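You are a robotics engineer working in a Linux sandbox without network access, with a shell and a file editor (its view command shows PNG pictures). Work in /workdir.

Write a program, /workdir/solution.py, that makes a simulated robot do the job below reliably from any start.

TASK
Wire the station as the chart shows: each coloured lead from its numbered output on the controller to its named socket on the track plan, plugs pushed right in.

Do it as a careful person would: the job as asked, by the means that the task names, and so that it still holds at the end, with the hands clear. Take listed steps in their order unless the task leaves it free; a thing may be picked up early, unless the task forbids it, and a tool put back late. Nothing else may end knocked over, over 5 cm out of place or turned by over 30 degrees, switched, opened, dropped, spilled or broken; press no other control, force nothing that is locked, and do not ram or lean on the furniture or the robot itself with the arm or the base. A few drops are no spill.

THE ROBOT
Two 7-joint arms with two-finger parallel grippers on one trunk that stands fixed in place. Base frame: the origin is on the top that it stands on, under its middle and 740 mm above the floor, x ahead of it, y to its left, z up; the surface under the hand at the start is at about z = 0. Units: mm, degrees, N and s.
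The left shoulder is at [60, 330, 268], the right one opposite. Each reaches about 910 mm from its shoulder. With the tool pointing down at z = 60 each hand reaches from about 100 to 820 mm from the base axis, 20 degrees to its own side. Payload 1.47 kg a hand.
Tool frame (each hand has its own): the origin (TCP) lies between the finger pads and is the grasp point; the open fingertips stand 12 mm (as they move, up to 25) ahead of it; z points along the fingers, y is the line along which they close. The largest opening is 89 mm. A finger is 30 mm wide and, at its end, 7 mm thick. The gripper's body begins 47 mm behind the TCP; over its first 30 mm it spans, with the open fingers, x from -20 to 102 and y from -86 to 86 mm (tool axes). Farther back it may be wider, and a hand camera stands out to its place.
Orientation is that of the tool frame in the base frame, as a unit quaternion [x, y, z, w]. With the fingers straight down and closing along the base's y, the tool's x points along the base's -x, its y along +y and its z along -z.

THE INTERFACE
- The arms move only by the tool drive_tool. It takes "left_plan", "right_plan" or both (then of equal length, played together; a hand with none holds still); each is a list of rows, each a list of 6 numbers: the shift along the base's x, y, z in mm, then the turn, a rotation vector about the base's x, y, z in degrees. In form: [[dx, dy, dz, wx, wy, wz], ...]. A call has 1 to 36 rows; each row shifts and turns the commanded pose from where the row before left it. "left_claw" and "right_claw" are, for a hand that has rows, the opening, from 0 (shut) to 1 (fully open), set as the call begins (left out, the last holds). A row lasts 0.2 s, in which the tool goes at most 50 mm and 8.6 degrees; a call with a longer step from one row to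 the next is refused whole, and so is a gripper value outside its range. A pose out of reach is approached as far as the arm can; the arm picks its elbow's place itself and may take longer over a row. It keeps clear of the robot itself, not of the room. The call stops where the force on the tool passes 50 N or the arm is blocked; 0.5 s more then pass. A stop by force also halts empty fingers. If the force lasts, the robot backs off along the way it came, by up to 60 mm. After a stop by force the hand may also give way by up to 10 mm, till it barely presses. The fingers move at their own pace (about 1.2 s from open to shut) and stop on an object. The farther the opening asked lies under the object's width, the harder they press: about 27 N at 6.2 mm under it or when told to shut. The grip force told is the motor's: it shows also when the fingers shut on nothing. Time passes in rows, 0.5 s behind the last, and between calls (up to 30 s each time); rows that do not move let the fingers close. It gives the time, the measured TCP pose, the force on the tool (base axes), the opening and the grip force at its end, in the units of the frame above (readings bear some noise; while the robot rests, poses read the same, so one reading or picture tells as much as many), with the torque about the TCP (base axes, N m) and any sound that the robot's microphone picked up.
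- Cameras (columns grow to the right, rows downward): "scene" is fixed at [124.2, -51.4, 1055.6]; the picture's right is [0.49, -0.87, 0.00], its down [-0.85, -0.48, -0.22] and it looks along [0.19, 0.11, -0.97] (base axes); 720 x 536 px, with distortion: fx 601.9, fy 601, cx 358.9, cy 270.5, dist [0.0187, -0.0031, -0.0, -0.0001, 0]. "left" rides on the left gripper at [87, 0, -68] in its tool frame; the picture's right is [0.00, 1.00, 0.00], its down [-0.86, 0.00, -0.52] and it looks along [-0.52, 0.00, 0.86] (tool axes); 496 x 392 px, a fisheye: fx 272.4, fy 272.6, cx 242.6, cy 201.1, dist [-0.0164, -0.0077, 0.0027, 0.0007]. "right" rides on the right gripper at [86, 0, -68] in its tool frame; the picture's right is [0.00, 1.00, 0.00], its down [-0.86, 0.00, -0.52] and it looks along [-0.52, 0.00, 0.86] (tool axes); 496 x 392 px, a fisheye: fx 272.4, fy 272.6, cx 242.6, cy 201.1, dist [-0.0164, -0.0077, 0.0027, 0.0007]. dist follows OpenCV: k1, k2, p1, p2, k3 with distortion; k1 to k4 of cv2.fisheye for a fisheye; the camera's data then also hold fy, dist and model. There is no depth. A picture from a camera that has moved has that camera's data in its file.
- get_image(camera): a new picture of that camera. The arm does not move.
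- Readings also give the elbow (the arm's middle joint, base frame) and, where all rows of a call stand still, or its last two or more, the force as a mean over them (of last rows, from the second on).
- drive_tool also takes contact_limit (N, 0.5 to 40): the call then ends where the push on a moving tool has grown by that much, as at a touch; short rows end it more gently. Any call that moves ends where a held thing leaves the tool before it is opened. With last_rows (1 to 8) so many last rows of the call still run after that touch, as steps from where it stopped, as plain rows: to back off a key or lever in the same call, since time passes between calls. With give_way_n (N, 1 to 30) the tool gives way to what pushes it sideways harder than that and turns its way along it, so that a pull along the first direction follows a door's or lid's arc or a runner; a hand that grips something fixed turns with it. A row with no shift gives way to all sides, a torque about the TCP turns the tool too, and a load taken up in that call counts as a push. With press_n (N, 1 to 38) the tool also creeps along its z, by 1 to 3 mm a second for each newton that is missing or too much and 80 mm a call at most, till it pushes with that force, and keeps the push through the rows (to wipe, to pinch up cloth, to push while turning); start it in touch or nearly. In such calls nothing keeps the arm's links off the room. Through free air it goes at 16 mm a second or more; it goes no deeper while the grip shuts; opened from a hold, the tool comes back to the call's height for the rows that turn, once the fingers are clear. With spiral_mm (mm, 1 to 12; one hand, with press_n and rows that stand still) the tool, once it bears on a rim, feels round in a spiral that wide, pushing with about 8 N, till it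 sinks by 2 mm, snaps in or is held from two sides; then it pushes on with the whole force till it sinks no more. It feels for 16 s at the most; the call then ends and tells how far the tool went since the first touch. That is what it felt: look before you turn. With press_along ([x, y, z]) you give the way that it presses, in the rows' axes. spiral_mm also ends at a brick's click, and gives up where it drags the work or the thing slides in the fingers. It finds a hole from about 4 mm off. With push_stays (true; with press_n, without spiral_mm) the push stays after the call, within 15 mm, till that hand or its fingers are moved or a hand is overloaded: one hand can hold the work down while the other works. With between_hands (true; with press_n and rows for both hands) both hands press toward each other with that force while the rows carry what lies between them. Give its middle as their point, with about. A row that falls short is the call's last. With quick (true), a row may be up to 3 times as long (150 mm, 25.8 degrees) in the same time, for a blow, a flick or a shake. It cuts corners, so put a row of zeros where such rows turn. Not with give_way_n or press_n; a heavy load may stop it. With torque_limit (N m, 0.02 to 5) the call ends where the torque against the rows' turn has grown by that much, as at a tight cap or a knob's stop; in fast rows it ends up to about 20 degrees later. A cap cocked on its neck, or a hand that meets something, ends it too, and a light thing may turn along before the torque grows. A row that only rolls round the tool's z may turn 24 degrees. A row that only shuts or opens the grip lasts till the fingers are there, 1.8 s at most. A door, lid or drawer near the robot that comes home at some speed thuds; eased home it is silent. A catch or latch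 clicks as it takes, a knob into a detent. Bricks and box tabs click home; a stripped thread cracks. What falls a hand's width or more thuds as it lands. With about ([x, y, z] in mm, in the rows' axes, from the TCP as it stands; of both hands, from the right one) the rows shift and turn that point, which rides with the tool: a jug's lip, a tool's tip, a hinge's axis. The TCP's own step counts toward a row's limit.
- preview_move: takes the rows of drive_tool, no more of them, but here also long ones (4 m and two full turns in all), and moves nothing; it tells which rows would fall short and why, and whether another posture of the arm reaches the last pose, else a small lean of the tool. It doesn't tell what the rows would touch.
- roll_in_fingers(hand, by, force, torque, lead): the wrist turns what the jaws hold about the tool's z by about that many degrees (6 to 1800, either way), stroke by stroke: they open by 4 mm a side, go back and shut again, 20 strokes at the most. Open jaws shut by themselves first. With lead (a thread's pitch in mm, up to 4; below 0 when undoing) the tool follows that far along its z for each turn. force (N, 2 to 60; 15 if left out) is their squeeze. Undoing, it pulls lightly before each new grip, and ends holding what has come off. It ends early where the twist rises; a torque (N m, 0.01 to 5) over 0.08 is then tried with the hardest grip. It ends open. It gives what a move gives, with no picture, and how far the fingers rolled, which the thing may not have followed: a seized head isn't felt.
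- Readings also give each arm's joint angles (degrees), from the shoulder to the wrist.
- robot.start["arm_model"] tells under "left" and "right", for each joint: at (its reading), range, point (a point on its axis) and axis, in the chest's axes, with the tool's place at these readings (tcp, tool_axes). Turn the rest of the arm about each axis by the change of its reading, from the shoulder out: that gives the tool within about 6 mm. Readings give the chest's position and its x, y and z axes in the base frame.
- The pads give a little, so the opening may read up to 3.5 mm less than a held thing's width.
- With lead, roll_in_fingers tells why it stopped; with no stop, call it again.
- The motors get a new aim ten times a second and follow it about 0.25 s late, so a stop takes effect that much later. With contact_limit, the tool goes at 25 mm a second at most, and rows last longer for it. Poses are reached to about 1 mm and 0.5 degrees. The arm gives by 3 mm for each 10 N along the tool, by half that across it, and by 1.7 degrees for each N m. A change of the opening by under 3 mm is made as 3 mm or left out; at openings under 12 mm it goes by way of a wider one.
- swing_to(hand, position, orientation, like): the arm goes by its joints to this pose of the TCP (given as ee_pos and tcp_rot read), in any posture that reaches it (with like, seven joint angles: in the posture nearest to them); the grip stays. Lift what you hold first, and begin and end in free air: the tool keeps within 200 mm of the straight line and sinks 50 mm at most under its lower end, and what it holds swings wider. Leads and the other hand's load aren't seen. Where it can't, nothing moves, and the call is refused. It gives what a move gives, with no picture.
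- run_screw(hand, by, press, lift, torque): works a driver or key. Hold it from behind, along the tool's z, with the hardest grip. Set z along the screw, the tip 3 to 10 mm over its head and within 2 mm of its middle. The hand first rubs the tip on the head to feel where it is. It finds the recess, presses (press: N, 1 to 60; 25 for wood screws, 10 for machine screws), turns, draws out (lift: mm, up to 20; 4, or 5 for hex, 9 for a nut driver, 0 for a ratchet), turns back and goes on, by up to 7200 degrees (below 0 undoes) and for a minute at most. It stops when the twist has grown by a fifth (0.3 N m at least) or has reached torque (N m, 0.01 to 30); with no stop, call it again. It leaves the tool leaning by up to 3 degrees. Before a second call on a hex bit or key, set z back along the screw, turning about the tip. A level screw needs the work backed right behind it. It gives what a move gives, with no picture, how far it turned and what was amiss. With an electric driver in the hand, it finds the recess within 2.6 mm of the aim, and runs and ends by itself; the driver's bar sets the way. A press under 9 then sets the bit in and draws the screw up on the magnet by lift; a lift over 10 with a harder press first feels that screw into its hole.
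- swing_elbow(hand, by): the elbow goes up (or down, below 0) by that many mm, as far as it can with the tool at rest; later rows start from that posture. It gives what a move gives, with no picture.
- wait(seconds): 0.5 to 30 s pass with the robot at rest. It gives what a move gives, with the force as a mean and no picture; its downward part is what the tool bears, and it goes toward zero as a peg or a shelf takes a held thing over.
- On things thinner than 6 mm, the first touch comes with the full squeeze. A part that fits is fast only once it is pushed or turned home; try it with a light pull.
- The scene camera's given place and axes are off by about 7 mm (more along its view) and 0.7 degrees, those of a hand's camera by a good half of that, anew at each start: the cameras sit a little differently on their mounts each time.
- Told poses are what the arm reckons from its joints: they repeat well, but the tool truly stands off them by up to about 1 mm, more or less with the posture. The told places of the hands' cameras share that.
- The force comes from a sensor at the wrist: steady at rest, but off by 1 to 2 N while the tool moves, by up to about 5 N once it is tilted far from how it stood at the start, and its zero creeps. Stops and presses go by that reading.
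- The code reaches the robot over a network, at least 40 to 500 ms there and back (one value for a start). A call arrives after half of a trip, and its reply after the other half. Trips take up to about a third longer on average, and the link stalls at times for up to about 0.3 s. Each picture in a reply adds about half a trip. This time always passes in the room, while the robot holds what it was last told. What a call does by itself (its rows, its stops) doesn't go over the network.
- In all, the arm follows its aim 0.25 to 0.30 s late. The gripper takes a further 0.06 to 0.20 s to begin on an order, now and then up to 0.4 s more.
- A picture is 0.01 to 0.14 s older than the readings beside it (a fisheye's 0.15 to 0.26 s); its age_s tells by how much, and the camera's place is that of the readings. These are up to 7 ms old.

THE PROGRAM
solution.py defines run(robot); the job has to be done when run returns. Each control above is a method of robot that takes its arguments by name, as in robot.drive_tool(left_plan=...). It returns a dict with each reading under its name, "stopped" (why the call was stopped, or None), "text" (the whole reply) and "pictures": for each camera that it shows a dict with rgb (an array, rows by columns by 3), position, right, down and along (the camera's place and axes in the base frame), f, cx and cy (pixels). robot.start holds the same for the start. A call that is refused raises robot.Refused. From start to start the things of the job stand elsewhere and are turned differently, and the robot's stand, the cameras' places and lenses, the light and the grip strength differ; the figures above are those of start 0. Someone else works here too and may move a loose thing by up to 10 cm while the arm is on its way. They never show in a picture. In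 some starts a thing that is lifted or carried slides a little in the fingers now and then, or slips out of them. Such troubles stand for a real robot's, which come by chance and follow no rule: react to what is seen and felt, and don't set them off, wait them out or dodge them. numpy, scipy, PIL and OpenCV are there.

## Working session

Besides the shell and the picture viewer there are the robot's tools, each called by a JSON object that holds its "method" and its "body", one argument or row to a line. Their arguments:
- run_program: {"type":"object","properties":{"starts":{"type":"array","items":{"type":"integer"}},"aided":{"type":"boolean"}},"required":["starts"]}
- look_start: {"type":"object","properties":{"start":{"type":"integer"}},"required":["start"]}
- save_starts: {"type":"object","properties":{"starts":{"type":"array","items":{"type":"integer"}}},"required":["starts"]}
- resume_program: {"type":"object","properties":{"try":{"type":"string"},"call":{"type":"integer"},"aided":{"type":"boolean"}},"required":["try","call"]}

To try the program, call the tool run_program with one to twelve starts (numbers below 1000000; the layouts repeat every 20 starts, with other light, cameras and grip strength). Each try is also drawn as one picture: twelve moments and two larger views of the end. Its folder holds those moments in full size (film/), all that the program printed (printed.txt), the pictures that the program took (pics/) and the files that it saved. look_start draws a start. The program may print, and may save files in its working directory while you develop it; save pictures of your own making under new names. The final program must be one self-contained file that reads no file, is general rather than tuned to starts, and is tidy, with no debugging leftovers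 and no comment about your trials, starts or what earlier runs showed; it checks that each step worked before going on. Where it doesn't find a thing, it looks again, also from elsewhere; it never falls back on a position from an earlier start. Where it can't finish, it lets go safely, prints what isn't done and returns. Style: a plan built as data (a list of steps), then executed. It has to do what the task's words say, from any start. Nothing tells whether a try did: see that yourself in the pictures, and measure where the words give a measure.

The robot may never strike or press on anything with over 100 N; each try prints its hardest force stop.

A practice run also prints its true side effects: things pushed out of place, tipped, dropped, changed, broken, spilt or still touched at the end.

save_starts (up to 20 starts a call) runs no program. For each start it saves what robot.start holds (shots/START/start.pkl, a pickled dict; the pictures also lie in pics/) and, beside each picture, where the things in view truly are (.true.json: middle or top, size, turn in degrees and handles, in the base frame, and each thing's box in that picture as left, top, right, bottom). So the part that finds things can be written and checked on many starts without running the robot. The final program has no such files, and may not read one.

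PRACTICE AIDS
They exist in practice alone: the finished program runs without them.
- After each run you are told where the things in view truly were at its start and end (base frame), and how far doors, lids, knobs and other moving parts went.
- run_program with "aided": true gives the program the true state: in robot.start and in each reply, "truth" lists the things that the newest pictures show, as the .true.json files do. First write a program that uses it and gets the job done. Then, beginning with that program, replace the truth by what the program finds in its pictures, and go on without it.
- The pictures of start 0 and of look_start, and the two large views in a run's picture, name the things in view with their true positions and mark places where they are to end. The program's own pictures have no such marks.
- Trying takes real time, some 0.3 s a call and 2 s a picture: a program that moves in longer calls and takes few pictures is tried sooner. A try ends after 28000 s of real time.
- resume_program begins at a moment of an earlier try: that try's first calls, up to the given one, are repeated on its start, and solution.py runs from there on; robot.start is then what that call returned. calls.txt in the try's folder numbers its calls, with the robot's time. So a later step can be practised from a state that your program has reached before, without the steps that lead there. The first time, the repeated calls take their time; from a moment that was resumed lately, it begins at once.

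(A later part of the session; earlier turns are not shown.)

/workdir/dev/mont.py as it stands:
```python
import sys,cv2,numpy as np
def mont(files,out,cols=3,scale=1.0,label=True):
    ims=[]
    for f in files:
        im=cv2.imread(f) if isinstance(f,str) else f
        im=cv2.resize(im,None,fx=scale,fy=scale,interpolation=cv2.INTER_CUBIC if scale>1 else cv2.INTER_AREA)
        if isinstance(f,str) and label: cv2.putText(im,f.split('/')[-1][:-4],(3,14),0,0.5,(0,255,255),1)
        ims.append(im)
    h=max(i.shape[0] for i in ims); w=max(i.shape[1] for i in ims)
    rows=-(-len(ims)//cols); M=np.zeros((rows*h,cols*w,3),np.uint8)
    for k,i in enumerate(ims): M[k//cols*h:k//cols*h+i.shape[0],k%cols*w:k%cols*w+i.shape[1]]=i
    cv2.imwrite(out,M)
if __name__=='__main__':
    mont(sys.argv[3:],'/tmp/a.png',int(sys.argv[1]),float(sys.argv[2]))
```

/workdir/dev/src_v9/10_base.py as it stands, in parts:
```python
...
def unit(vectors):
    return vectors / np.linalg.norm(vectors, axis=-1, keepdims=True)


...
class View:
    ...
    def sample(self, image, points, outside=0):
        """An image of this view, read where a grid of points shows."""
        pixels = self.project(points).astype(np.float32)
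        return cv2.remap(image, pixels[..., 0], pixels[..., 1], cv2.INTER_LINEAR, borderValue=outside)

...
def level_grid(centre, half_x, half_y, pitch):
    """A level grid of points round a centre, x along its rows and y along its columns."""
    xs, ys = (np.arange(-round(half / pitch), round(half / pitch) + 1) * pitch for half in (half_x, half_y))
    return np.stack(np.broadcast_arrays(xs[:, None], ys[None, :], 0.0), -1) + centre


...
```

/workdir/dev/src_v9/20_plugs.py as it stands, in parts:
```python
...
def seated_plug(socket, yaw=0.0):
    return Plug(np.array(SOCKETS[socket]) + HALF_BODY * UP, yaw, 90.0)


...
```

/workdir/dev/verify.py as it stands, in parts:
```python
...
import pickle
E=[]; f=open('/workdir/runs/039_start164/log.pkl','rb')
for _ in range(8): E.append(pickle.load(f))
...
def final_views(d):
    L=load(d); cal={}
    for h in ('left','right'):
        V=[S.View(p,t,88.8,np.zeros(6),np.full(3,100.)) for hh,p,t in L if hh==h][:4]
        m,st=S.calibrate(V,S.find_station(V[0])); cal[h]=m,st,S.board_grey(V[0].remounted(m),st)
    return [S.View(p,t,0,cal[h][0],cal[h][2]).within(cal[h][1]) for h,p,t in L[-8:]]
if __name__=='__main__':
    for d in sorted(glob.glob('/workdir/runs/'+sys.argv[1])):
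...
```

View /tmp/b.png

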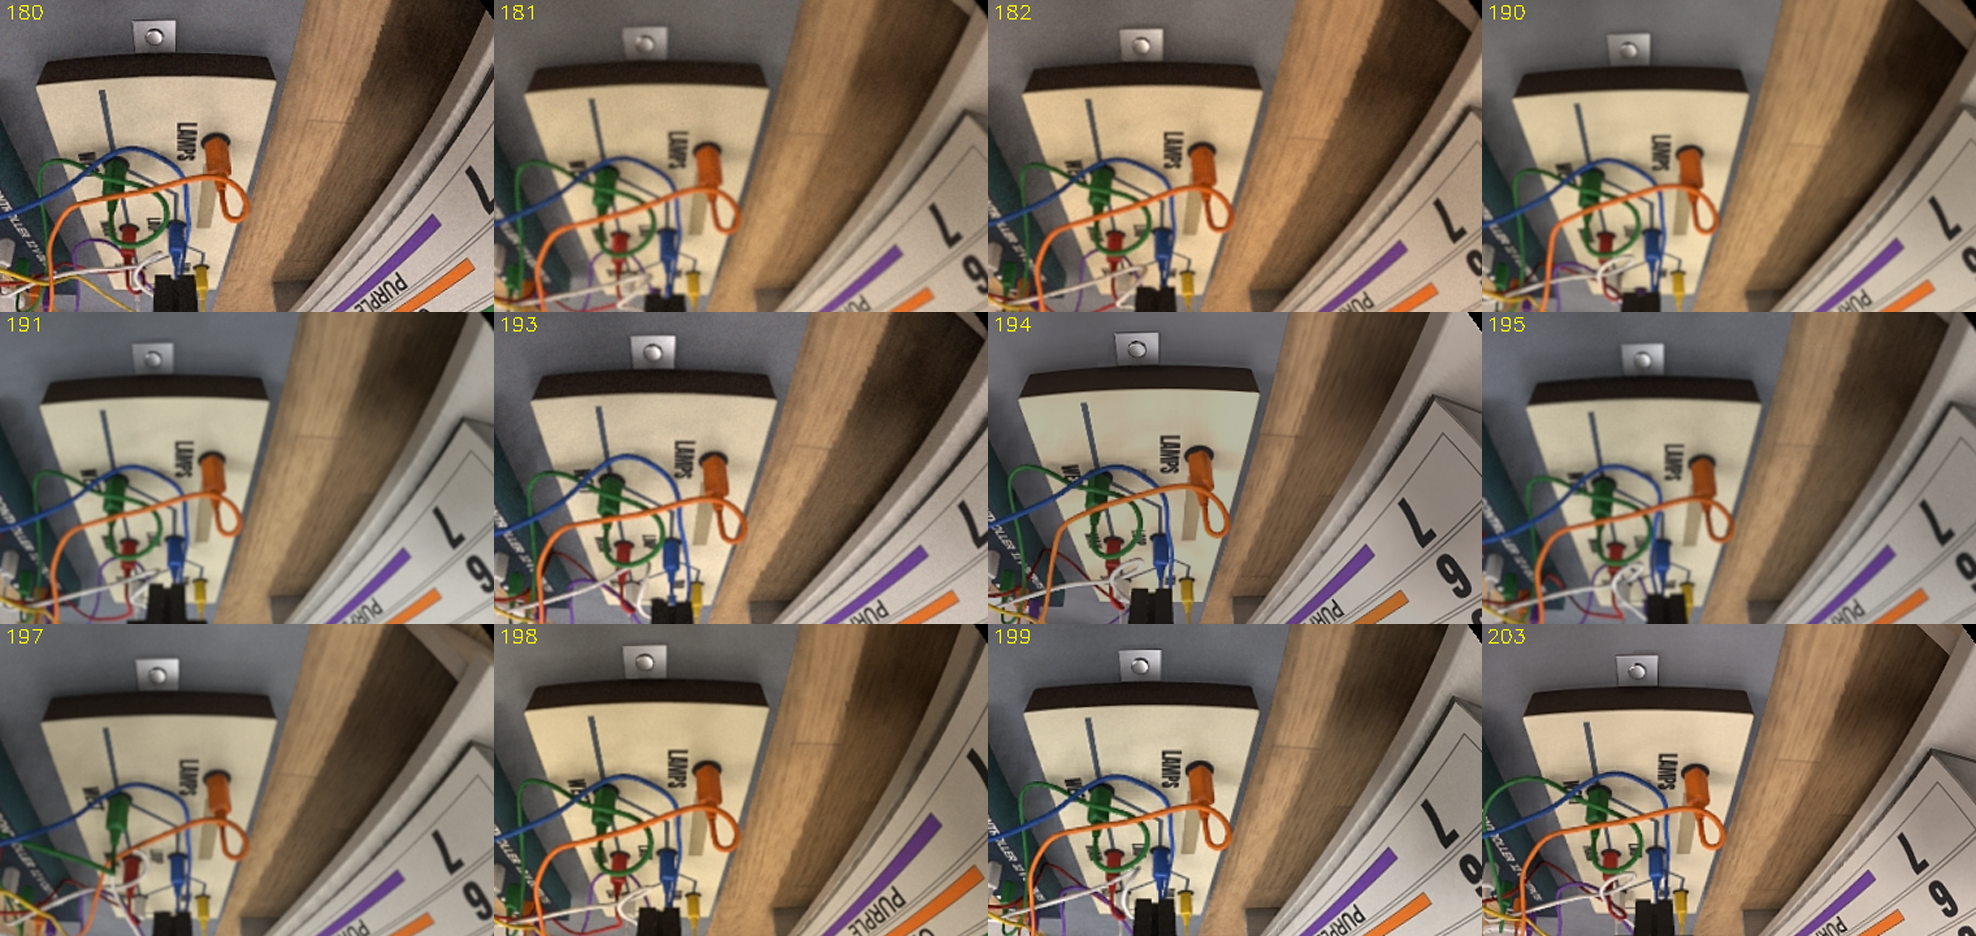

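View /tmp/a.png

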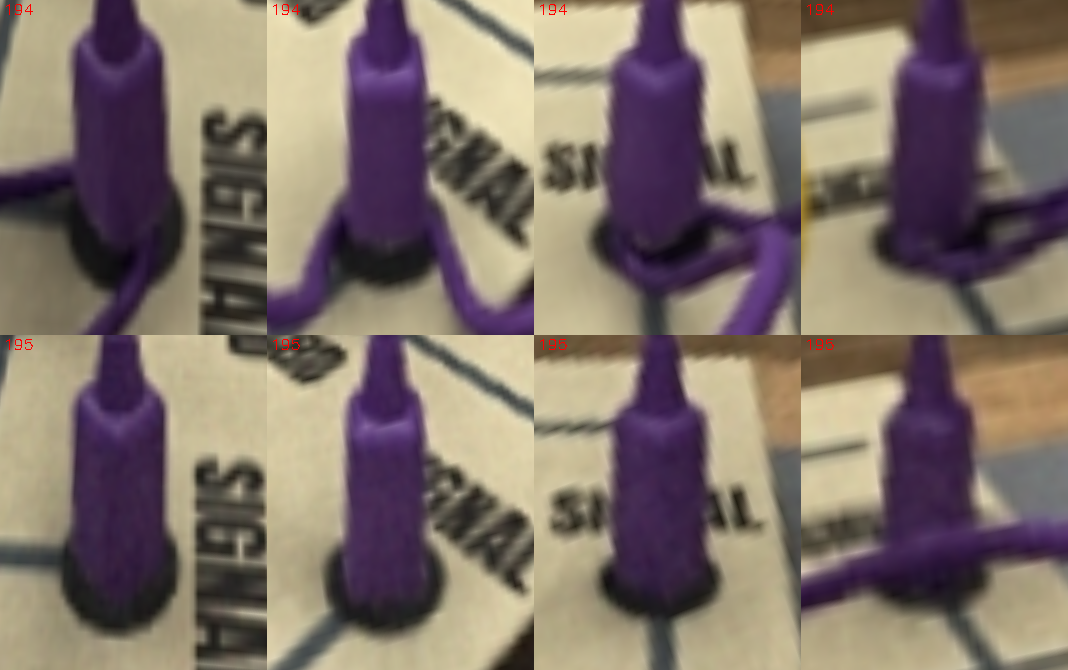

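```bash
cd /workdir/dev; cat > zoom.py <<'E'
from verify import *
from mont import mont
def zooms(V,sock,label,n=4,px=0.15):
    p=S.seated_plug(sock); ims=[]
    for v in sorted(V,key=lambda v:np.linalg.norm(v.camera.at-p.centre))[:n]:
        ax=np.array([-S.UP,S.unit(np.cross(S.UP,v.camera.at-p.centre)),np.zeros(3)])
        g=S.level_grid(np.zeros(3),25,15,px)@ax+p.centre
        im=np.clip(v.sample(v.rgb,g)*110,0,255).astype(np.uint8)[:,:,::-1].copy(); cv2.putText(im,label,(3,14),0,0.5,(0,0,255),1)
        ims.append(im)
    return ims
if __name__=='__main__':
    ims=[]
    for d in sys.argv[2:]: ims+=zooms(final_views(glob.glob('/workdir/runs/'+d)[0]),sys.argv[1],d[-3:])
    mont(ims,'/tmp/a.png',4 if len(ims)<=12 else 8,1.0)
E
python3 zoom.py LAMPS 040*197 040*198 2>&1 || python3 zoom.py LAMPS 040_start197 040_start198; python3 zoom.py LAMPS 040_start197 040_start198; cat ../runs/040_start194/printed.txt; awk '{print $4}' ../runs/040_start194/calls.txt | uniq -c | awk '{printf "%s%s ", $1, substr($2,1,2)}' | tail -c 900
```

```text
Could not plug the green lead into output 5: the fingers met something over the plug
Could not plug the green lead into output 5: the fingers met something over the plug
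The station is wired.
 1ge 4dr 1pr 1dr 1wa 1ge 11dr 2sw 1wa 1ge 1sw 1wa 1ge 1sw 1dr 1wa 1ge 4dr 1pr 1dr 1wa 1ge 11dr 1sw 1wa 1ge 1sw 1wa 1ge 10sw 1wa 1ge 1sw 1wa 1ge 2sw 1dr 1wa 1ge 4dr 1pr 1dr 1wa 1ge 11dr 3sw 1wa 1ge 1sw 1wa 1ge 1sw 1dr 1wa 1ge 5dr 1pr 1dr 1wa 1ge 11dr 1sw 1wa 1ge 1sw 1wa 1ge 2sw 1wa 1ge 1sw 1wa 1ge 3sw 1dr 1wa 1ge 4dr 1pr 1dr 1wa 1ge 11dr 1sw 1wa 1ge 1sw 1wa 1ge 2sw 1dr 1wa 1ge 5dr 1pr 1dr 1wa 1ge 12dr 1sw 1wa 1ge 1sw 1wa 1ge 1sw 1wa 1ge 1sw 1wa 1ge 2sw 1dr 1wa 1ge 4dr 1pr 1dr 1wa 1ge 10dr 3sw 1wa 1ge 1sw 1wa 1ge 2sw 1dr 1wa 1ge 4dr 1pr 1dr 1wa 1ge 11dr 2sw 1wa 1ge 1sw 1wa 1ge 1sw 1wa 1ge 1sw 1wa 1ge 2sw 1wa 1ge 1sw 1wa 1ge 1sw 1wa 1ge 1sw 1wa 1ge 4sw 1dr 1wa 1ge 4dr 1pr 1dr 1wa 1ge 11dr 4sw 1wa 1ge 3sw 1wa 1ge 2sw 1wa 1ge 3sw 1wa 1ge 5sw 1wa 1ge 2sw 1wa 1ge 1sw 1wa 1ge 3sw 1wa 1ge 4sw 15dr 2sw 1wa 1ge 3sw 1wa 1ge 2sw 1wa 1ge 3sw 1wa 1ge 5sw 1wa 1ge 2sw 1wa 1ge 1sw 1wa 1ge 3sw 1wa 1ge 2sw 
```

View /tmp/a.png

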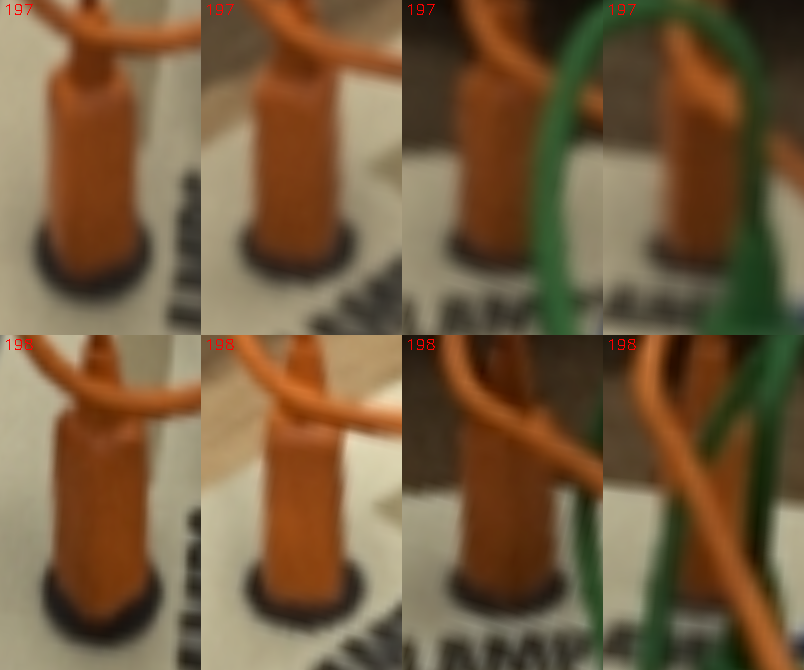

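```bash
cd /workdir/dev; cat > t64.py <<'E'
import glob,re,numpy as np,collections
R=[]
for f in sorted(glob.glob('/workdir/runs/0*/trace.txt')):
    run=f.split('/')[-2]
    if int(run[:3])<20: continue
    cur=None; P=[]; rec={}; first=None
    for l in open(f):
        if l.startswith('== '): cur=l[3:].strip(); P=[]
        elif l.startswith('  hop'): P=[]; hop=l.strip()
        elif l.startswith('    push') and cur and not cur.startswith('press'):
            w=l.split(); P.append((float(w[1]),float(w[3]),'SNAP' in l))
            if P[-1][2] and P[-1][0]==25 and P[0][0]==3.5: rec[cur.split(' ',1)[1]]=(cur,list(P),hop)
        elif l.startswith('  seated?') and first is None:
            try: first=eval(l[10:].replace('inf','99.'))
            except Exception: pass
            if first:
                for s,(c,p,h) in rec.items():
                    if s in first: R.append((run,c,p,h,first[s]))
print(len(R))
T=np.array([r[2][0][1]-r[2][-1][1] for r in R]); Sh=np.array([r[2][-1][1] for r in R]); H=np.array([r[4] if isinstance(r[4],float) else np.nan for r in R])
print('travel',sorted(collections.Counter((np.round(T*2)/2).tolist()).items()))
print('short',sorted(collections.Counter((np.round(Sh*2)/2).tolist()).items()))
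for r,t,s,h in zip(R,T,Sh,H):
    if s>2.0 or (h>=2 and h<50): print(r[0],r[1],[x[1] for x in r[2]],'travel %.1f'%t,r[3][4:],'insp',r[4])
import pickle; pickle.dump(R,open('pushes.pkl','wb'))
E
python3 t64.py; cat insp.py | head -50; cat iset.py | head -40
```

```text
684
travel [(7.5, 6), (8.0, 64), (8.5, 128), (9.0, 92), (9.5, 236), (10.0, 126), (10.5, 16), (11.0, 3), (11.5, 4), (12.0, 3), (13.0, 3), (13.5, 2), (14.0, 1)]
short [(-4.0, 3), (-3.5, 4), (-3.0, 1), (-2.5, 5), (-2.0, 8), (-1.5, 6), (-1.0, 25), (-0.5, 61), (0.0, 146), (0.5, 180), (1.0, 161), (1.5, 51), (2.0, 24), (2.5, 4), (3.0, 4), (3.5, 1)]
027_start80 purple SIGNAL [12.2, 7.9, 2.5, 2.6] travel 9.6 (0, 0) insp 0.0
027_start87 white output 4 [9.6, 8.2, 5.8, 1.9] travel 7.7 (0, 0) insp 2.0
027_start94 purple SIGNAL [13.1, 9.5, 3.6, 3.5] travel 9.6 (0, 0) insp 1.0
027_start98 blue LOOP [10.6, 7.6, 2.2, 2.2] travel 8.4 (0, 0) insp 1.0
027_start99 purple output 7 [11.6, 8.5, 2.9, 2.1] travel 9.5 (0, 0) insp -1.0
027_start99 purple SIGNAL [10.4, 7.3, 2.3, 2.4] travel 8.0 (0, 0) insp 1.0
027_start99 yellow output 2 [10.7, 8.1, 3.6, 2.1] travel 8.6 (0, 0) insp 1.0
028_start87 orange output 6 [12.6, 10.4, 3.1, 3.0] travel 9.6 (0, 0) insp 0.5
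030_start87 orange output 6 [12.5, 10.3, 2.9, 3.0] travel 9.5 (0, 0) insp 0.0
031_start87 orange output 6 [12.5, 10.4, 2.8, 2.7] travel 9.8 (0, 0) insp 0.5
032_start108 blue output 1 [10.4, 9.7, 2.4, 2.2] travel 8.2 (0, 0) insp -1.0
032_start114 purple SIGNAL [12.3, 9.4, 7.7, 3.1, 3.1] travel 9.2 (0, 0) insp 0.0
032_start123 green output 5 [10.0, 5.4, 0.5, 0.3] travel 9.7 (0, 0) insp 3.5
035_start140 purple SIGNAL [10.5, 8.4, 1.1, 1.3] travel 9.2 (0, 0) insp 2.0
035_start142 purple output 7 [10.6, 8.6, 3.3, 2.2] travel 8.4 (0, 0) insp -1.0
035_start147 white EAST [12.8, 10.8, 3.2, 2.8] travel 10.0 (0, 0) insp 0.5
039_start187 red output 3 [11.8, 10.0, 2.1, 2.3] travel 9.5 (0, 0) insp 0.0
039_start207 orange output 6 [12.0, 8.4, 4.0, 2.2] travel 9.8 (0, 0) insp 1.0
# collects the low inspection views of all runs: list of (run, round, views, {(colour,socket):plug})
from load import *
def collect(pat):
    out=[]
    for d in sorted(glob.glob(f'/workdir/runs/{pat}')):
        run=d.split('/')[-1]; V=views(run); L=open(d+'/trace.txt').read().split('\n'); looks=[]; yaws={}; seated={}; rnd=0; prev=''
        for l in L:
            if l.startswith('== '): key=tuple(l[3:].split(' ',1))
            if l.startswith('  carry'): yaw=float(l.split()[2])
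            if 'push 2' in l and 'SNAP' in l and key[0]!='press': yaws[key]=yaw
            if 'look #' in l: looks.append(int(l.split('#')[1]))
            if 'seated?' in l:
                if 'seated?' not in prev:
                    vs=[V[i].within(V[i].station) for i in looks[-8:]]; out.append((run,rnd,vs,{})); rnd+=1
                w=l.split(); k=(w[1],w[2] if w[2]!='output' else 'output '+w[3]); out[-1][3][k]=seated_plug(k[1],yaws[k]-V[-1].station.yaw)
            prev=l
    return out
def patch(v,plug,img,px=.25):
    t=v.camera.at-plug.centre; a=unit(np.cross(UP,t)); ahead=unit(t*[1,1,0])
    return v.sample(img,plug.centre-13*UP+6*ahead+np.arange(44,-12,-px)[:,None,None]*UP+np.arange(-14,14,px)[None,:,None]*a)
from load import *
def iset(*files):
    out=[]
    for f in files:
      for run,rnd,vs,plugs,lifts in pickle.load(open(f,'rb')):
        V=[]
        for e in vs:
            v=View(e['picture'],Pose(*e['tool']),e['opening'],np.zeros(6),e['grey']); v.camera=Pose(*e['cam']); v.hand=e['hand']; V.append(v)
        out.append((run,rnd,V,{k:Plug(c,y,90.) for k,(c,y) in plugs.items()},lifts))
    return out
```

```bash
cd /workdir; md5sum solution.py dev/final_v9.py; wc -l solution.py dev/src/*; ls dev | head -150; ls | tail -30
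```

```text
a897893e69cb7b0c5de399593bca2ebb  solution.py
a897893e69cb7b0c5de399593bca2ebb  dev/final_v9.py
  1526 solution.py
   289 dev/src/10_base.py
   242 dev/src/20_plugs.py
    71 dev/src/22_chart.py
   157 dev/src/25_room.py
   158 dev/src/30_arm.py
   111 dev/src/35_route.py
   518 dev/src/50_job.py
  3072 total
ba0.pkl
ba0.py
build.sh
cam.py
charts.pkl
dbg.py
dry.py
e1.py
e2.py
e3.py
e46.py
e47.py
e48.py
e49.py
e50.py
e51.py
e52.py
e53.py
ed.py
final_v9.py
g1.py
g2.py
g3.py
g4.py
g5.py
h_fork.py
h_probe.py
h_res.py
h_state.py
h_sweep.py
h_twist.py
inject.py
insp.py
iset.py
kin.py
lib0.py
load.py
mk5.py
mkres.py
mkset.py
mont.py
out53.pkl
pushes.pkl
set17.pkl
set18.pkl
set52.pkl
sm.py
src
src_v1
src_v2
src_v3
src_v4
src_v4b
src_v5
src_v6
src_v7
src_v8
src_v9
state.py
survey5.pkl
t1.py
t10.py
t11.py
t12.py
t13.py
t14.py
t15.py
t16.py
t17.py
t18.py
t19.py
t2.py
t20.py
t21.py
t22.py
t23.py
t24.py
t25.py
t26.py
t27.py
t28.py
t29.py
t3.py
t30.py
t31.py
t32.py
t33.py
t34.py
t35.py
t36.py
t37.py
t38.py
t39.py
t4.py
t40.py
t41.py
t42.py
t43.py
t44.py
t45.py
t46.py
t47.py
t48.py
t49.py
t4x.py
t5.py
t50.py
t51.py
t52.py
t53.py
t54.py
t55.py
t56.py
t57.py
t58.py
t59.py
t6.py
t60.py
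t61.py
t62.py
t63.py
t64.py
t7.py
t8.py
t9.py
tidy.py
tr.sh
tr2.sh
verify.py
zoom.py
__pycache__
dev
pics
runs
shots
solution.py
start0
```

```bash
cd /workdir; cat dev/src/50_job.py
```

```text
# ---------------------------------------------------------------- the job

SEARCH_PLACES = [Plug(np.array([x, y, BOARD_TOP]), 0.0) for x, y in (
    (50, 0), (40, 200), (40, -200), (40, 380), (40, -380), (150, 200), (150, -200), (-110, 170), (-110, -170))]
ELSEWHERE = np.array([(0, 0, 0), (-30, 25, 15), (20, -30, 0), (-25, -25, 30)])
LOW_VIEWPOINTS = [(x, side * y, -side * yaw)
                  for x, y, yaw in ((150, 270, 90), (20, 250, 65), (-90, 130, 35), (-110, 40, 0)) for side in (1, -1)]
HOPS = ((0, 0), (-2.5, 0), (-0.5, 2.3), (-0.5, -2.3), (2.5, 0), (-5, 0), (5, 0), (-3, 2.3), (-3, -2.3))
# A cord hangs as its plugs are turned. Near these yaws the slack stays off the other sockets.
TIDY_YAWS = {**dict.fromkeys(OUTPUTS, 15),
             "LAMPS": -45, "WEST": -45, "LOOP": -90, "MAIN": -10, "YARD": -75, "EAST": -60, "SIGNAL": 45}
# A cord that lies on a leaning finger slides off an upright one: changes of yaw, and the share of the lean to keep.
UNHOOKING_TURNS = ((0, 0), (0, 1), (0, -0.6), (45, 0), (-45, 0))
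CLEAR_SCORE = 0.7
FIRM_PUSH = 25
PROUD_HEIGHT = 2.0
SNAP_HEIGHT = 5.0  # a plug that stands higher over its seat snaps when it is pushed home
CORD_REACH = 275.0
DETOUR_COST = 2.0


@dataclass
class Step:
    """One entry of a plan. Its action raises Trouble unless it has worked."""
    purpose: str
    action: object
    tries: int = 4


class Job:
    """What is known of the station, and the steps of wiring it. Plugs are kept in station axes."""

    def __init__(self, robot):
        self.arms = [Arm(robot, hand) for hand in SIDE]
        self.doubt = (-85, 85)  # how far to either side the station may stand from where the arms take it to be
        self.wiring = {}
        self.loose = {colour: [] for colour in COLOURS}
        self.seated = {colour: {} for colour in COLOURS}
        self.proud = {}  # by colour and socket, how high each plug shows that does not look right in
        self.doubtful = set()  # the sockets whose plug is to be pushed again however it looks
        self.hidden = set()  # the sockets whose plug does not show but was felt in place
        self.pressed = Counter()  # by socket, how often its plug was felt in place and pushed again
        self.attempt = 0
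        self.tried = Counter()

    # ---- moving about

    def obstacles(self, arm, but=None, parked=False):
        blocks = [row for aside in self.doubt for row in furniture(arm.station.stepped(np.r_[0, aside, np.zeros(4)]))]
        for colour in COLOURS:
            blocks += [plug_block(plug.to_base(arm.station))
                       for plug in [*self.loose[colour], *self.seated[colour].values()] if plug is not but]
        for other in self.arms:
            if other is not arm:
                blocks += other.blocks(PARKED if parked else other.joints)
        return blocks + [block(BASE, arm.foot, arm.foot + 70 * UP, FOOT_RADIUS)]

    def cords(self, arm, but=None):
        return [cord_block(plug.to_base(arm.station))
                for plugs in self.seated.values() for plug in plugs.values() if plug is not but]

    def airspace(self, arm):
        """The obstacles of a travelling hand, which also stays over the cords."""
        return self.obstacles(arm) + self.cords(arm) + [block(arm.station, (-60, -460, 0), (230, 460, 105))]

    def has_room(self, arm, stances):
        """Whether an arm can follow some stances with its links clear of everything."""
        postures, reached = arm.chain.follow(arm.joints, stances)
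        return reached and np.isfinite(arm.posture_cost(postures, self.obstacles(arm))).all()

    def park(self, arm):
        if np.abs(arm.joints - PARKED).max() > 10:
            arm.travel(PARKED, self.airspace(arm))

    def make_way(self, arm):
        for other in self.arms:
            if other is not arm:
                self.park(other)

    def look_from(self, arm, at, yaws, lean):
        """A view with the camera near a point (station axes), at the most comfortable of some yaws."""
        self.make_way(arm)
        blocks, choices = self.airspace(arm), []
        for shift in np.roll(ELSEWHERE, -self.attempt, 0):
            for yaw in yaws:
                stance = stance_with(CAMERA, arm.station.to_base(at + shift), arm.station.yaw + yaw, lean)
                if hand_crowding(tool_pose(stance), arm.opening, blocks) < 1:
                    choices += zip(*arm.postures(stance, blocks, 1))
            if choices:
                with suppress(Refusal):
                    arm.travel(min(choices, key=lambda choice: choice[1])[0], blocks)
                    return arm.look()
        raise Trouble(f"the {arm.hand} camera cannot get to its viewpoint")

    def nearer_first(self, y):
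        return sorted(self.arms, key=lambda arm: -arm.side * y)

    def look_down(self, arms, x, y):
        """A view of the board round a point; if need be from farther ahead, or by the second arm."""
        for arm, ahead in itertools.product(arms, (10, 55, 100)):
            with suppress(Trouble):
                at = (np.clip(x + ahead, -110, 160), y, 230)
                return self.look_from(arm, at, arm.side * np.array([0, 30, 60, 90]), 15).within(arm.station)
        raise Trouble("no camera can get over the plug")

    # ---- looking

    def locate_station(self, arm):
        """Find the station, and learn how the camera sits on its mount and how it renders colours."""
        side = arm.side
        if arm.opening < 88:
            arm.grip(89)
        views = [self.look_from(arm, (110, side * 60 - 30, 400), [side * 10], 15)]
        station = find_station(views[0])
        if station is None:
            raise Trouble("the station is not in view")
        for other in self.arms if len(self.doubt) > 1 else [arm]:
            other.station = station
        self.doubt = (0,)
        for x, y, z, yaw, lean in ((70, 40, 270, 70, 10), (80, 130, 250, -15, 35), (-20, -130, 250, 20, -15)):
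            views.append(self.look_from(arm, (x, side * y, z), [side * yaw], lean))
        arm.mount, arm.station = calibrate(views, station)
        arm.grey = board_grey(views[0].remounted(arm.mount), arm.station)
        note("station", arm.station.at.round(1), "%.2f" % arm.station.yaw, arm.mount.round(2))

    def lookalikes(self, arm, colour):
        """What has a lead's colour but is no loose plug: its seated end, and the white feet of the arms."""
        feet = [box_corners(arm.station.to_local(other.foot + 27 * UP), 60, 30) for other in self.arms]
        return feet + [box_corners(plug.centre + 4 * UP, 9, 19) for plug in self.seated[colour].values()]

    def locate_leads(self, arm):
        """Find the plugs on an arm's side of the board."""
        near = np.array([30, arm.side * 300, 260])
        views = [self.look_from(arm, near, [arm.side * 30], 15).within(arm.station)]
        for colour in COLOURS:
            found = self.loose[colour] + find_plugs(views, colour, near, 170, 2, self.lookalikes(arm, colour))
            best = sorted(found, key=lambda plug: -plug.score)[:2]
            self.loose[colour] = sorted(best, key=lambda plug: abs(plug.centre[1]))
        arm.grip(0)

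    def study_chart(self):
        arm = self.arms[(self.attempt + 1) % 2]
        self.wiring = read_chart(self.look_from(arm, (50, 0, 385), [0], -42), arm.station)

    def plugs_near(self, guess, colour):
        """The loose plugs of a colour round a guess, seen from both of its sides; the clear and near ones first."""
        arms = self.nearer_first(guess.centre[1])
        spots = sorted(guess.frame.to_base([(0, -65, 0), (0, 65, 0)]), key=lambda spot: arms[0].side * spot[1])
        try:
            views = [self.look_down(arms, x, y) for x, y, _ in spots]
        except Trouble:
            return []
        count = 2 - len(self.seated[colour])
        found = find_plugs(views, colour, guess.centre, 160, count, self.lookalikes(arms[0], colour))
        for plug in found:
            if distance(plug, guess) < 10:  # the earlier sight of it counts too
                plug.score = max(plug.score, (plug.score + guess.score) / 2)
        return sorted(found, key=lambda plug: (plug.score < CLEAR_SCORE, distance(plug, guess)))

    def sight(self, colour):
        """A loose plug of a lead, looked for first where one was last. A faint one serves if no clear one shows."""
        known, sightings = self.loose[colour], []
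        for guess in known + sorted(SEARCH_PLACES, key=partial(distance, (known + SEARCH_PLACES)[0])):
            found = self.plugs_near(guess, colour)
            if found and (distance(found[0], guess) > 45 or abs(np.sin(np.radians(found[0].yaw - guess.yaw))) > 0.6):
                guess = found[0]
                found = self.plugs_near(guess, colour) or [replace(guess, score=guess.score * 0.7)]
            if found:
                sightings.append(found + [plug for plug in known if distance(plug, guess) > 100])
                if found[0].score >= CLEAR_SCORE:
                    break
        if not sightings:
            raise Trouble(f"no loose {colour} plug shows")
        self.loose[colour] = max(sightings, key=lambda plugs: plugs[0].score)[:2 - len(self.seated[colour])]
        return self.loose[colour][0]

    def low_views(self):
        """Views of the boxes from all round, each by the nearer arm that can get there."""
        views = []
        for x, y, yaw in LOW_VIEWPOINTS[::2] + LOW_VIEWPOINTS[1::2]:
            for arm in self.nearer_first(y):
                with suppress(Trouble):
                    views.append(self.look_from(arm, (x, y, 190), [yaw], -30).within(arm.station))
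                    break
        if len(views) < len(LOW_VIEWPOINTS) / 2:
            raise Trouble("too few viewpoints can be reached")
        return views

    def inspect(self):
        """See whether every plug that was pushed in still stands in its socket, and right in."""
        self.proud = {}
        plugs = {(colour, socket): plug for colour in COLOURS for socket, plug in self.seated[colour].items()}
        heights = standing_heights(self.low_views(), plugs)
        note("  seated?", {key[1]: float(height) for key, height in heights.items()})
        for (colour, socket), height in heights.items():
            excused = socket in self.hidden and np.isinf(height)
            if socket in self.doubtful or (height >= PROUD_HEIGHT + 0.5 * (self.pressed[socket] > 1) and not excused):
                self.proud[colour, socket] = max(height, PROUD_HEIGHT)

    # ---- handling a plug

    def best_route(self, plug, goals, slants):
        """The easiest route, shunning what was tried before in this step."""
        found = []
        for arm in self.arms:
            blocks, cords = self.obstacles(arm, plug, parked=True), self.cords(arm, plug)
            found += [replace(route, cost=route.cost + self.tried[arm] / 2 + self.tried[arm, route.slant])
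                      for route in routes(arm, plug, goals, slants, blocks, cords)]
        note(' | '.join('%s %.2f s%d k%d' % (r.arm.hand[0], r.cost, r.slant, r.skew) for r in sorted(found, key=lambda r: r.cost)[:4]))
        return min(found, key=lambda route: route.cost, default=None)

    def set_out(self, route):
        """Bring the hand over the plug of a route."""
        self.tried.update([route.arm, (route.arm, route.slant)])
        self.make_way(route.arm)
        route.arm.travel(route.posture, self.airspace(route.arm))

    def reach_down(self, route, stance):
        """Bring the open fingers down to a stance; returns whether they touched the surface there."""
        arm = route.arm
        arm.move(raised(stance, 45), opening=grip_opening(route.skew), speed=0.5)
        arm.move(raised(stance, 14), speed=0.2, contact_limit=5)
        arm.settle(raised(stance, 14))
        touched = arm.move(raised(stance, -3), speed=0.04, contact_limit=3.5)
        if arm.pose.at[2] > stance[2] + 5:
            raise Trouble("the fingers met something over the plug")
        return touched

    def pick(self, route, colour):
        """From over a loose plug, have a close look, go down and take it; returns how it is held."""
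        arm, hold, expected = route.arm, Hold.ideal(route.slant), route.plug.to_base(route.arm.station)
        arm.move(raised(hold.stance_for(replace(expected, yaw=expected.yaw + route.skew)), 55), opening=45, speed=0.5)
        seen = fit_plug([arm.look()], colour, expected, SLIDING)
        note("  close look", (seen.centre - expected.centre).round(1), "%.1f %.2f" % (seen.yaw - expected.yaw, seen.score))
        if seen.score < 0.5 or distance(seen, expected) > 7 or abs(seen.yaw - expected.yaw) > 12:
            raise Trouble(f"the {colour} plug is no longer where it was")
        stance = hold.stance_for(replace(seen, yaw=seen.yaw + route.skew))
        touched = self.reach_down(route, stance)
        corners = arm.station.to_local(arm.pose.to_base([(-HALF_FINGER, 0, FINGERTIP), (HALF_FINGER, 0, FINGERTIP)]))
        higher = (corners[:, 2] - surface_height(route.plug.centre)).min()
        note("  down to", (arm.pose.at - stance[:3]).round(1), "touched" * bool(touched), "%.1f" % higher)
        if touched and abs(higher) < 1.5:  # the surface under the plug is now known by touch
            seen = seen.changed(np.r_[0, 0, higher, 0, 0])
        arm.take_plug()
        return replace(hold, centre=arm.pose.to_local(seen.centre) * [1, 0, 1])

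    def carry(self, arm, hold, goals):
        """Bring the held plug over the goal that is easiest to get to; returns the stance that puts it there."""
        start = arm.aim.stance
        ends = np.array([hold.stance_for(goal.to_base(arm.station)) for goal in goals])
        costs = delivery_costs(arm, arm.joints[None], start, raised(ends, 1.5), self.obstacles(arm), self.cords(arm))[0]
        costs -= [goal.score for goal in goals]
        paths = (carry_path(start, ends[index]) for index in np.argsort(costs)[:6] if np.isfinite(costs[index]))
        passable = (path for path in paths if arm.can_pass([*path, drawn_back(path[-1]), lifted(drawn_back(path[-1]))]))
        path = next(passable, None)
        if path is None:
            raise Trouble("there is no way to carry the plug")
        note("  carry yaw %.0f cost %.2f" % (path[-1][3], costs.min()), "best %.0f" % ends[costs.argmin()][3])
        opening = arm.opening
        if arm.move(*path[:-3], speed=0.7, contact_limit=15) or arm.opening < opening - 2:
            raise Trouble("the plug was lost or held back on its way")
        return path[-1]

    def sighted_seat(self, arm, socket, seat):
        """The stance that seats the held plug, corrected halfway by where the socket shows from over it."""
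        place = arm.station.to_base(SOCKETS[socket])
        spotted = spot_socket(arm.look(), place, socket in PLAN_SOCKETS, 4)
        note("  socket", None if spotted is None else ((spotted - place) @ turn("z", seat[3])).round(1))
        return seat if spotted is None else seat + np.r_[(spotted - place) / 2, 0, 0]

    def push(self, arm, seat, force):
        """Push the held plug down with a force; returns how high over its seat it stays."""
        arm.shift((seat[2] - 22 - arm.aim.at[2]) * UP, 0.03, contact_limit=force)
        note("    push", force, "short %.1f" % (arm.pose.at[2] - seat[2]), ((arm.pose.at - seat[:3]) @ turn("z", seat[3])[:, :2]).round(1), "SNAP" * arm.snapped)
        return arm.pose.at[2] - seat[2]

    def push_home(self, arm, seat):
        """Push the held plug into the socket under it, feeling for the hole in small hops, until it snaps.

        Returns how high over its seat it stays.
        """
        for hop in HOPS:
            over = raised(seat + np.r_[turn("z", seat[3])[:, :2] @ hop, 0, 0], PIN + 5)
            if arm.move(over, speed=0.15, contact_limit=8) == FELL_SHORT:
                break
            arm.settle(over)
            note("  hop", hop)
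            mouth = min(self.push(arm, seat, 3.5), PIN + 1.5)
            self.push(arm, seat, 9)
            entered = arm.snapped or self.push(arm, seat, 16) < mouth - 1.5
            if entered and not arm.snapped:
                self.push(arm, seat, FIRM_PUSH)
            if arm.snapped:
                return self.push(arm, seat, FIRM_PUSH)
            arm.shift((over[2] - arm.aim.at[2]) * UP, 0.1)
            if entered or not arm.holds_plug:
                break
        raise Trouble("the plug does not go in")

    def let_go(self, arm):
        """Open the fingers, draw them off the plug, rise over the cords without hooking one, and shut them."""
        arm.grip(max(arm.opening, RELEASE_OPENING))
        back = drawn_back(arm.aim.stance)
        for goal in (back, back, lifted(back)):
            if np.linalg.norm(goal[:3] - arm.aim.at) > 3:
                arm.shift(goal[:3] - arm.aim.at, 0.2, contact_limit=6)
        *at, yaw, lean = arm.aim.stance
        for twist, share in UNHOOKING_TURNS:
            turned = np.r_[at, yaw + twist, lean * share]
            high = lifted(turned, ARCH_HEIGHT)
            way = np.vstack([np.linspace(arm.aim.stance, turned, 4), np.linspace(turned, high, 5)])
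            if self.has_room(arm, way) and not arm.move(turned, high, speed=0.35, contact_limit=4):
                arm.grip(0)
                break
            note("  UNHOOK failed", twist, share, self.has_room(arm, way))
        note("  let go at %.0f opening %.0f" % (arm.pose.at[2], arm.opening), "NOT SHUT" * (arm.opening > 3))

    def resting_places(self, colour, plug):
        """Places beside the boxes, off the other leads and within the cord's reach, scored by nearness to the plug."""
        places = [Plug(np.array([x, side * y, BOARD_TOP + HALF_WIDTH]), -side * yaw)
                  for side in (-1, 1) for x in (20, 70) for y in (205, 240, 275) for yaw in (0, 40)]
        places = [replace(place, score=-(distance(place, plug) / 250) ** 2) for place in places
                  if all(distance(place, end) < CORD_REACH for end in self.seated[colour].values())]
        leads = [other.along(np.arange(-170, 30, 10))
                 for plugs in self.loose.values() for other in plugs if other is not plug]
        free = [place for place in places
                if all(np.linalg.norm(lead - place.centre, axis=1).min() > 24 for lead in leads)]
        return free or places

    def lay_down(self, arm, hold, places):
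        """Set the held plug down at one of some places or, if it is held back, under where it got to."""
        with suppress(Trouble):
            self.carry(arm, hold, places)
        arm.shift(-hold.plug(arm.pose).centre[2] * UP, 0.1, contact_limit=3.5)

    @contextmanager
    def holding(self, route, colour):
        """Take a plug; afterwards lay it down, unless it has snapped into a socket, and let go."""
        arm = route.arm
        self.set_out(route)
        try:
            hold, arm.snapped = self.pick(route, colour), False
            self.loose[colour].remove(route.plug)
            origin = hold.plug(arm.pose.within(arm.station))
            try:
                yield hold
            except Trouble as trouble:
                note("TROUBLE (holding)", trouble)
                if arm.holds_plug:
                    self.lay_down(arm, hold, [origin] + self.resting_places(colour, origin))
                raise
            finally:
                if not arm.snapped:
                    left = hold.plug(arm.pose.within(arm.station))
                    self.loose[colour].insert(0, Plug(np.r_[left.centre[:2], BOARD_TOP], left.yaw))
        finally:
            self.let_go(arm)

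    def move_by_cord(self, plug, places):
        """Take the cord behind a plug that no hand can get at, and lay it at one of some places."""
        cord = replace(plug, centre=plug.along(-35))
        route = self.best_route(cord, places, LAYING_SLANTS)
        if route is None:
            raise Trouble("no hand can take the plug where it lies")
        arm, hold = route.arm, Hold.ideal(route.slant)
        self.set_out(route)
        try:
            self.reach_down(route, hold.stance_for(replace(cord, yaw=cord.yaw + route.skew).to_base(arm.station)))
            arm.grip(0)
            self.lay_down(arm, hold, places)
        finally:
            self.let_go(arm)

    def route_to(self, colour, goals):
        """A route that brings a plug of a lead to a goal. One that lies awkwardly is first laid elsewhere."""
        for detours in range(3):
            plug = self.sight(colour)
            direct = self.best_route(plug, goals, PLUGGING_SLANTS)
            if direct and (detours == 2 or direct.cost < DETOUR_COST * (1 + detours + self.attempt)):
                return direct
            places = self.resting_places(colour, plug)
            detour = self.best_route(plug, places, LAYING_SLANTS)
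            if direct and not (detour and detour.cost + DETOUR_COST < direct.cost):
                return direct
            if detour:
                with self.holding(detour, colour) as hold:
                    self.lay_down(detour.arm, hold, places)
            else:
                self.move_by_cord(plug, places)
        raise Trouble(f"the {colour} plug keeps lying awkwardly")

    def connect(self, colour, socket):
        """Bring one end of a lead into a socket."""
        note("==", colour, socket)
        if self.attempt in (2, 4):  # the other end may lie better
            self.loose[colour].reverse()
        goals = [replace(seated_plug(socket, TIDY_YAWS[socket] + off), score=-(off / 120) ** 2)
                 for off in range(-180, 180, 15)]
        route = self.route_to(colour, goals)
        with self.holding(route, colour) as hold:
            arm = route.arm
            seat = self.sighted_seat(arm, socket, self.carry(arm, hold, goals))
            if self.push_home(arm, seat) > PROUD_HEIGHT + 0.2:
                self.doubtful.add(socket)
            self.seated[colour][socket] = seated_plug(socket, seat[3] - arm.station.yaw)

    def comb(self, arm, seat, way):
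        """With the open fingers astride a plug, slide their tips forward (1) or back (-1) over the surface."""
        start, end = [seat, seat + np.r_[36 * turn("z", seat[3])[:, 0], 0, 0]][::way]
        if self.has_room(arm, [start, end]) and not arm.move(raised(start, 3), speed=0.15, contact_limit=6):
            note("  comb", way)
            self.push(arm, seat, 3)
            arm.shift(0.7 * UP, 0.1)
            arm.shift(end[:3] - start[:3], 0.1, contact_limit=6)
            arm.shift(6 * UP, 0.1, contact_limit=6)

    def push_again(self, plug, height, way):
        """Comb any cord from under a standing plug (1: toward the gap) and push it home; returns whether it snapped."""
        route = self.best_route(plug, [replace(plug, yaw=plug.yaw + skew) for skew in STANDING_SKEWS], PLUGGING_SLANTS)
        if route is None:
            raise Trouble("no hand can take the plug where it stands")
        arm, yaw = route.arm, plug.yaw + route.skew
        seat = Hold.ideal(route.slant).stance_for(replace(plug, yaw=yaw).to_base(arm.station))
        stance = raised(seat, height)
        self.set_out(route)
        arm.move(lifted(drawn_back(stance)), opening=RELEASE_OPENING)
        try:
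            if not arm.move(drawn_back(stance), stance, speed=0.2, contact_limit=6) and height <= SNAP_HEIGHT:
                faces_gap = (abs(wrapped(yaw)) < 90) == (plug.centre[0] < TRACK_PLAN[0][0])
                self.comb(arm, seat, way if faces_gap else -way)
            if arm.move(stance, speed=0.2, contact_limit=6):
                raise Trouble("the fingers met something over the plug")
            arm.settle(stance)
            arm.take_plug()
            plug.yaw, arm.snapped = yaw, False
            self.push(arm, seat, FIRM_PUSH)
        finally:
            self.let_go(arm)
        return arm.snapped

    def press(self, colour, socket):
        """Push home a plug that does not look right in. One that may be out and is not felt in place is loose again."""
        note("== press", colour, socket)
        height = self.proud[colour, socket]
        shows = np.isfinite(height)
        try:
            snapped = self.push_again(self.seated[colour][socket], height if shows else 2, (-1) ** self.pressed[socket])
            if shows and height > SNAP_HEIGHT and not snapped:
                raise Trouble("the plug does not go in")
        except Trouble as trouble:
            if height <= SNAP_HEIGHT and not isinstance(trouble, Missing):
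                raise
            note("UNSEATED", trouble)
            self.loose[colour].append(self.seated[colour].pop(socket))
            self.hidden.discard(socket)
            del self.pressed[socket]
        else:
            self.pressed[socket] += 1
            if not shows:
                self.hidden.add(socket)
        self.doubtful.discard(socket)

    # ---- the plans

    def preparation(self):
        plan = []
        for arm in self.arms:
            plan += [Step(f"find the station with the {arm.hand} camera", partial(self.locate_station, arm)),
                     Step(f"find the leads on the {arm.hand}", partial(self.locate_leads, arm))]
        return plan + [Step("read the chart", self.study_chart)]

    def connections(self):
        """The steps still to do: the leads that lie nearest first, and of each its nearer socket first."""
        lying = {colour: (plugs + SEARCH_PLACES)[0].centre for colour, plugs in self.loose.items()}
        return [Step(f"plug the {colour} lead into {socket}", partial(self.connect, colour, socket), tries=6)
                for colour in sorted(self.wiring, key=lambda colour: abs(lying[colour][1]))
                for socket in sorted(self.wiring[colour], key=lambda end: np.linalg.norm(SOCKETS[end] - lying[colour]))
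                if socket not in self.seated[colour]]

    def inspection(self):
        return [Step("inspect the plugs", self.inspect)]

    def pressings(self):
        return [Step(f"push the {colour} plug right into {socket}", partial(self.press, colour, socket))
                for colour, socket in self.proud]

    def ending(self):
        return [Step(f"bring the {arm.hand} hand clear", partial(self.park, arm)) for arm in reversed(self.arms)]

    def execute(self, plan):
        """Do the steps of a plan, each until it works or its tries are spent; returns those that are not done."""
        undone = []
        for step in plan:
            self.tried.clear()
            for self.attempt in range(step.tries):
                try:
                    step.action()
                    break
                except (Trouble, ValueError, cv2.error) as trouble:  # the last two: a picture that yields no fit
                    note("TROUBLE", trouble)
                    print(f"Could not {step.purpose}: {trouble}")
            else:
                undone.append(step)
        return undone


def run(robot):
    job = Job(robot)
    undone = job.execute(job.preparation())
    if not undone:
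        for _ in range(5):
            job.execute(job.pressings())
            job.execute(job.connections())
            undone = job.execute(job.inspection()) + job.pressings() + job.connections()
            if not undone:
                break
    undone += job.execute(job.ending())
    print("\n".join(f"Not done: {step.purpose}" for step in undone) or "The station is wired.")
```

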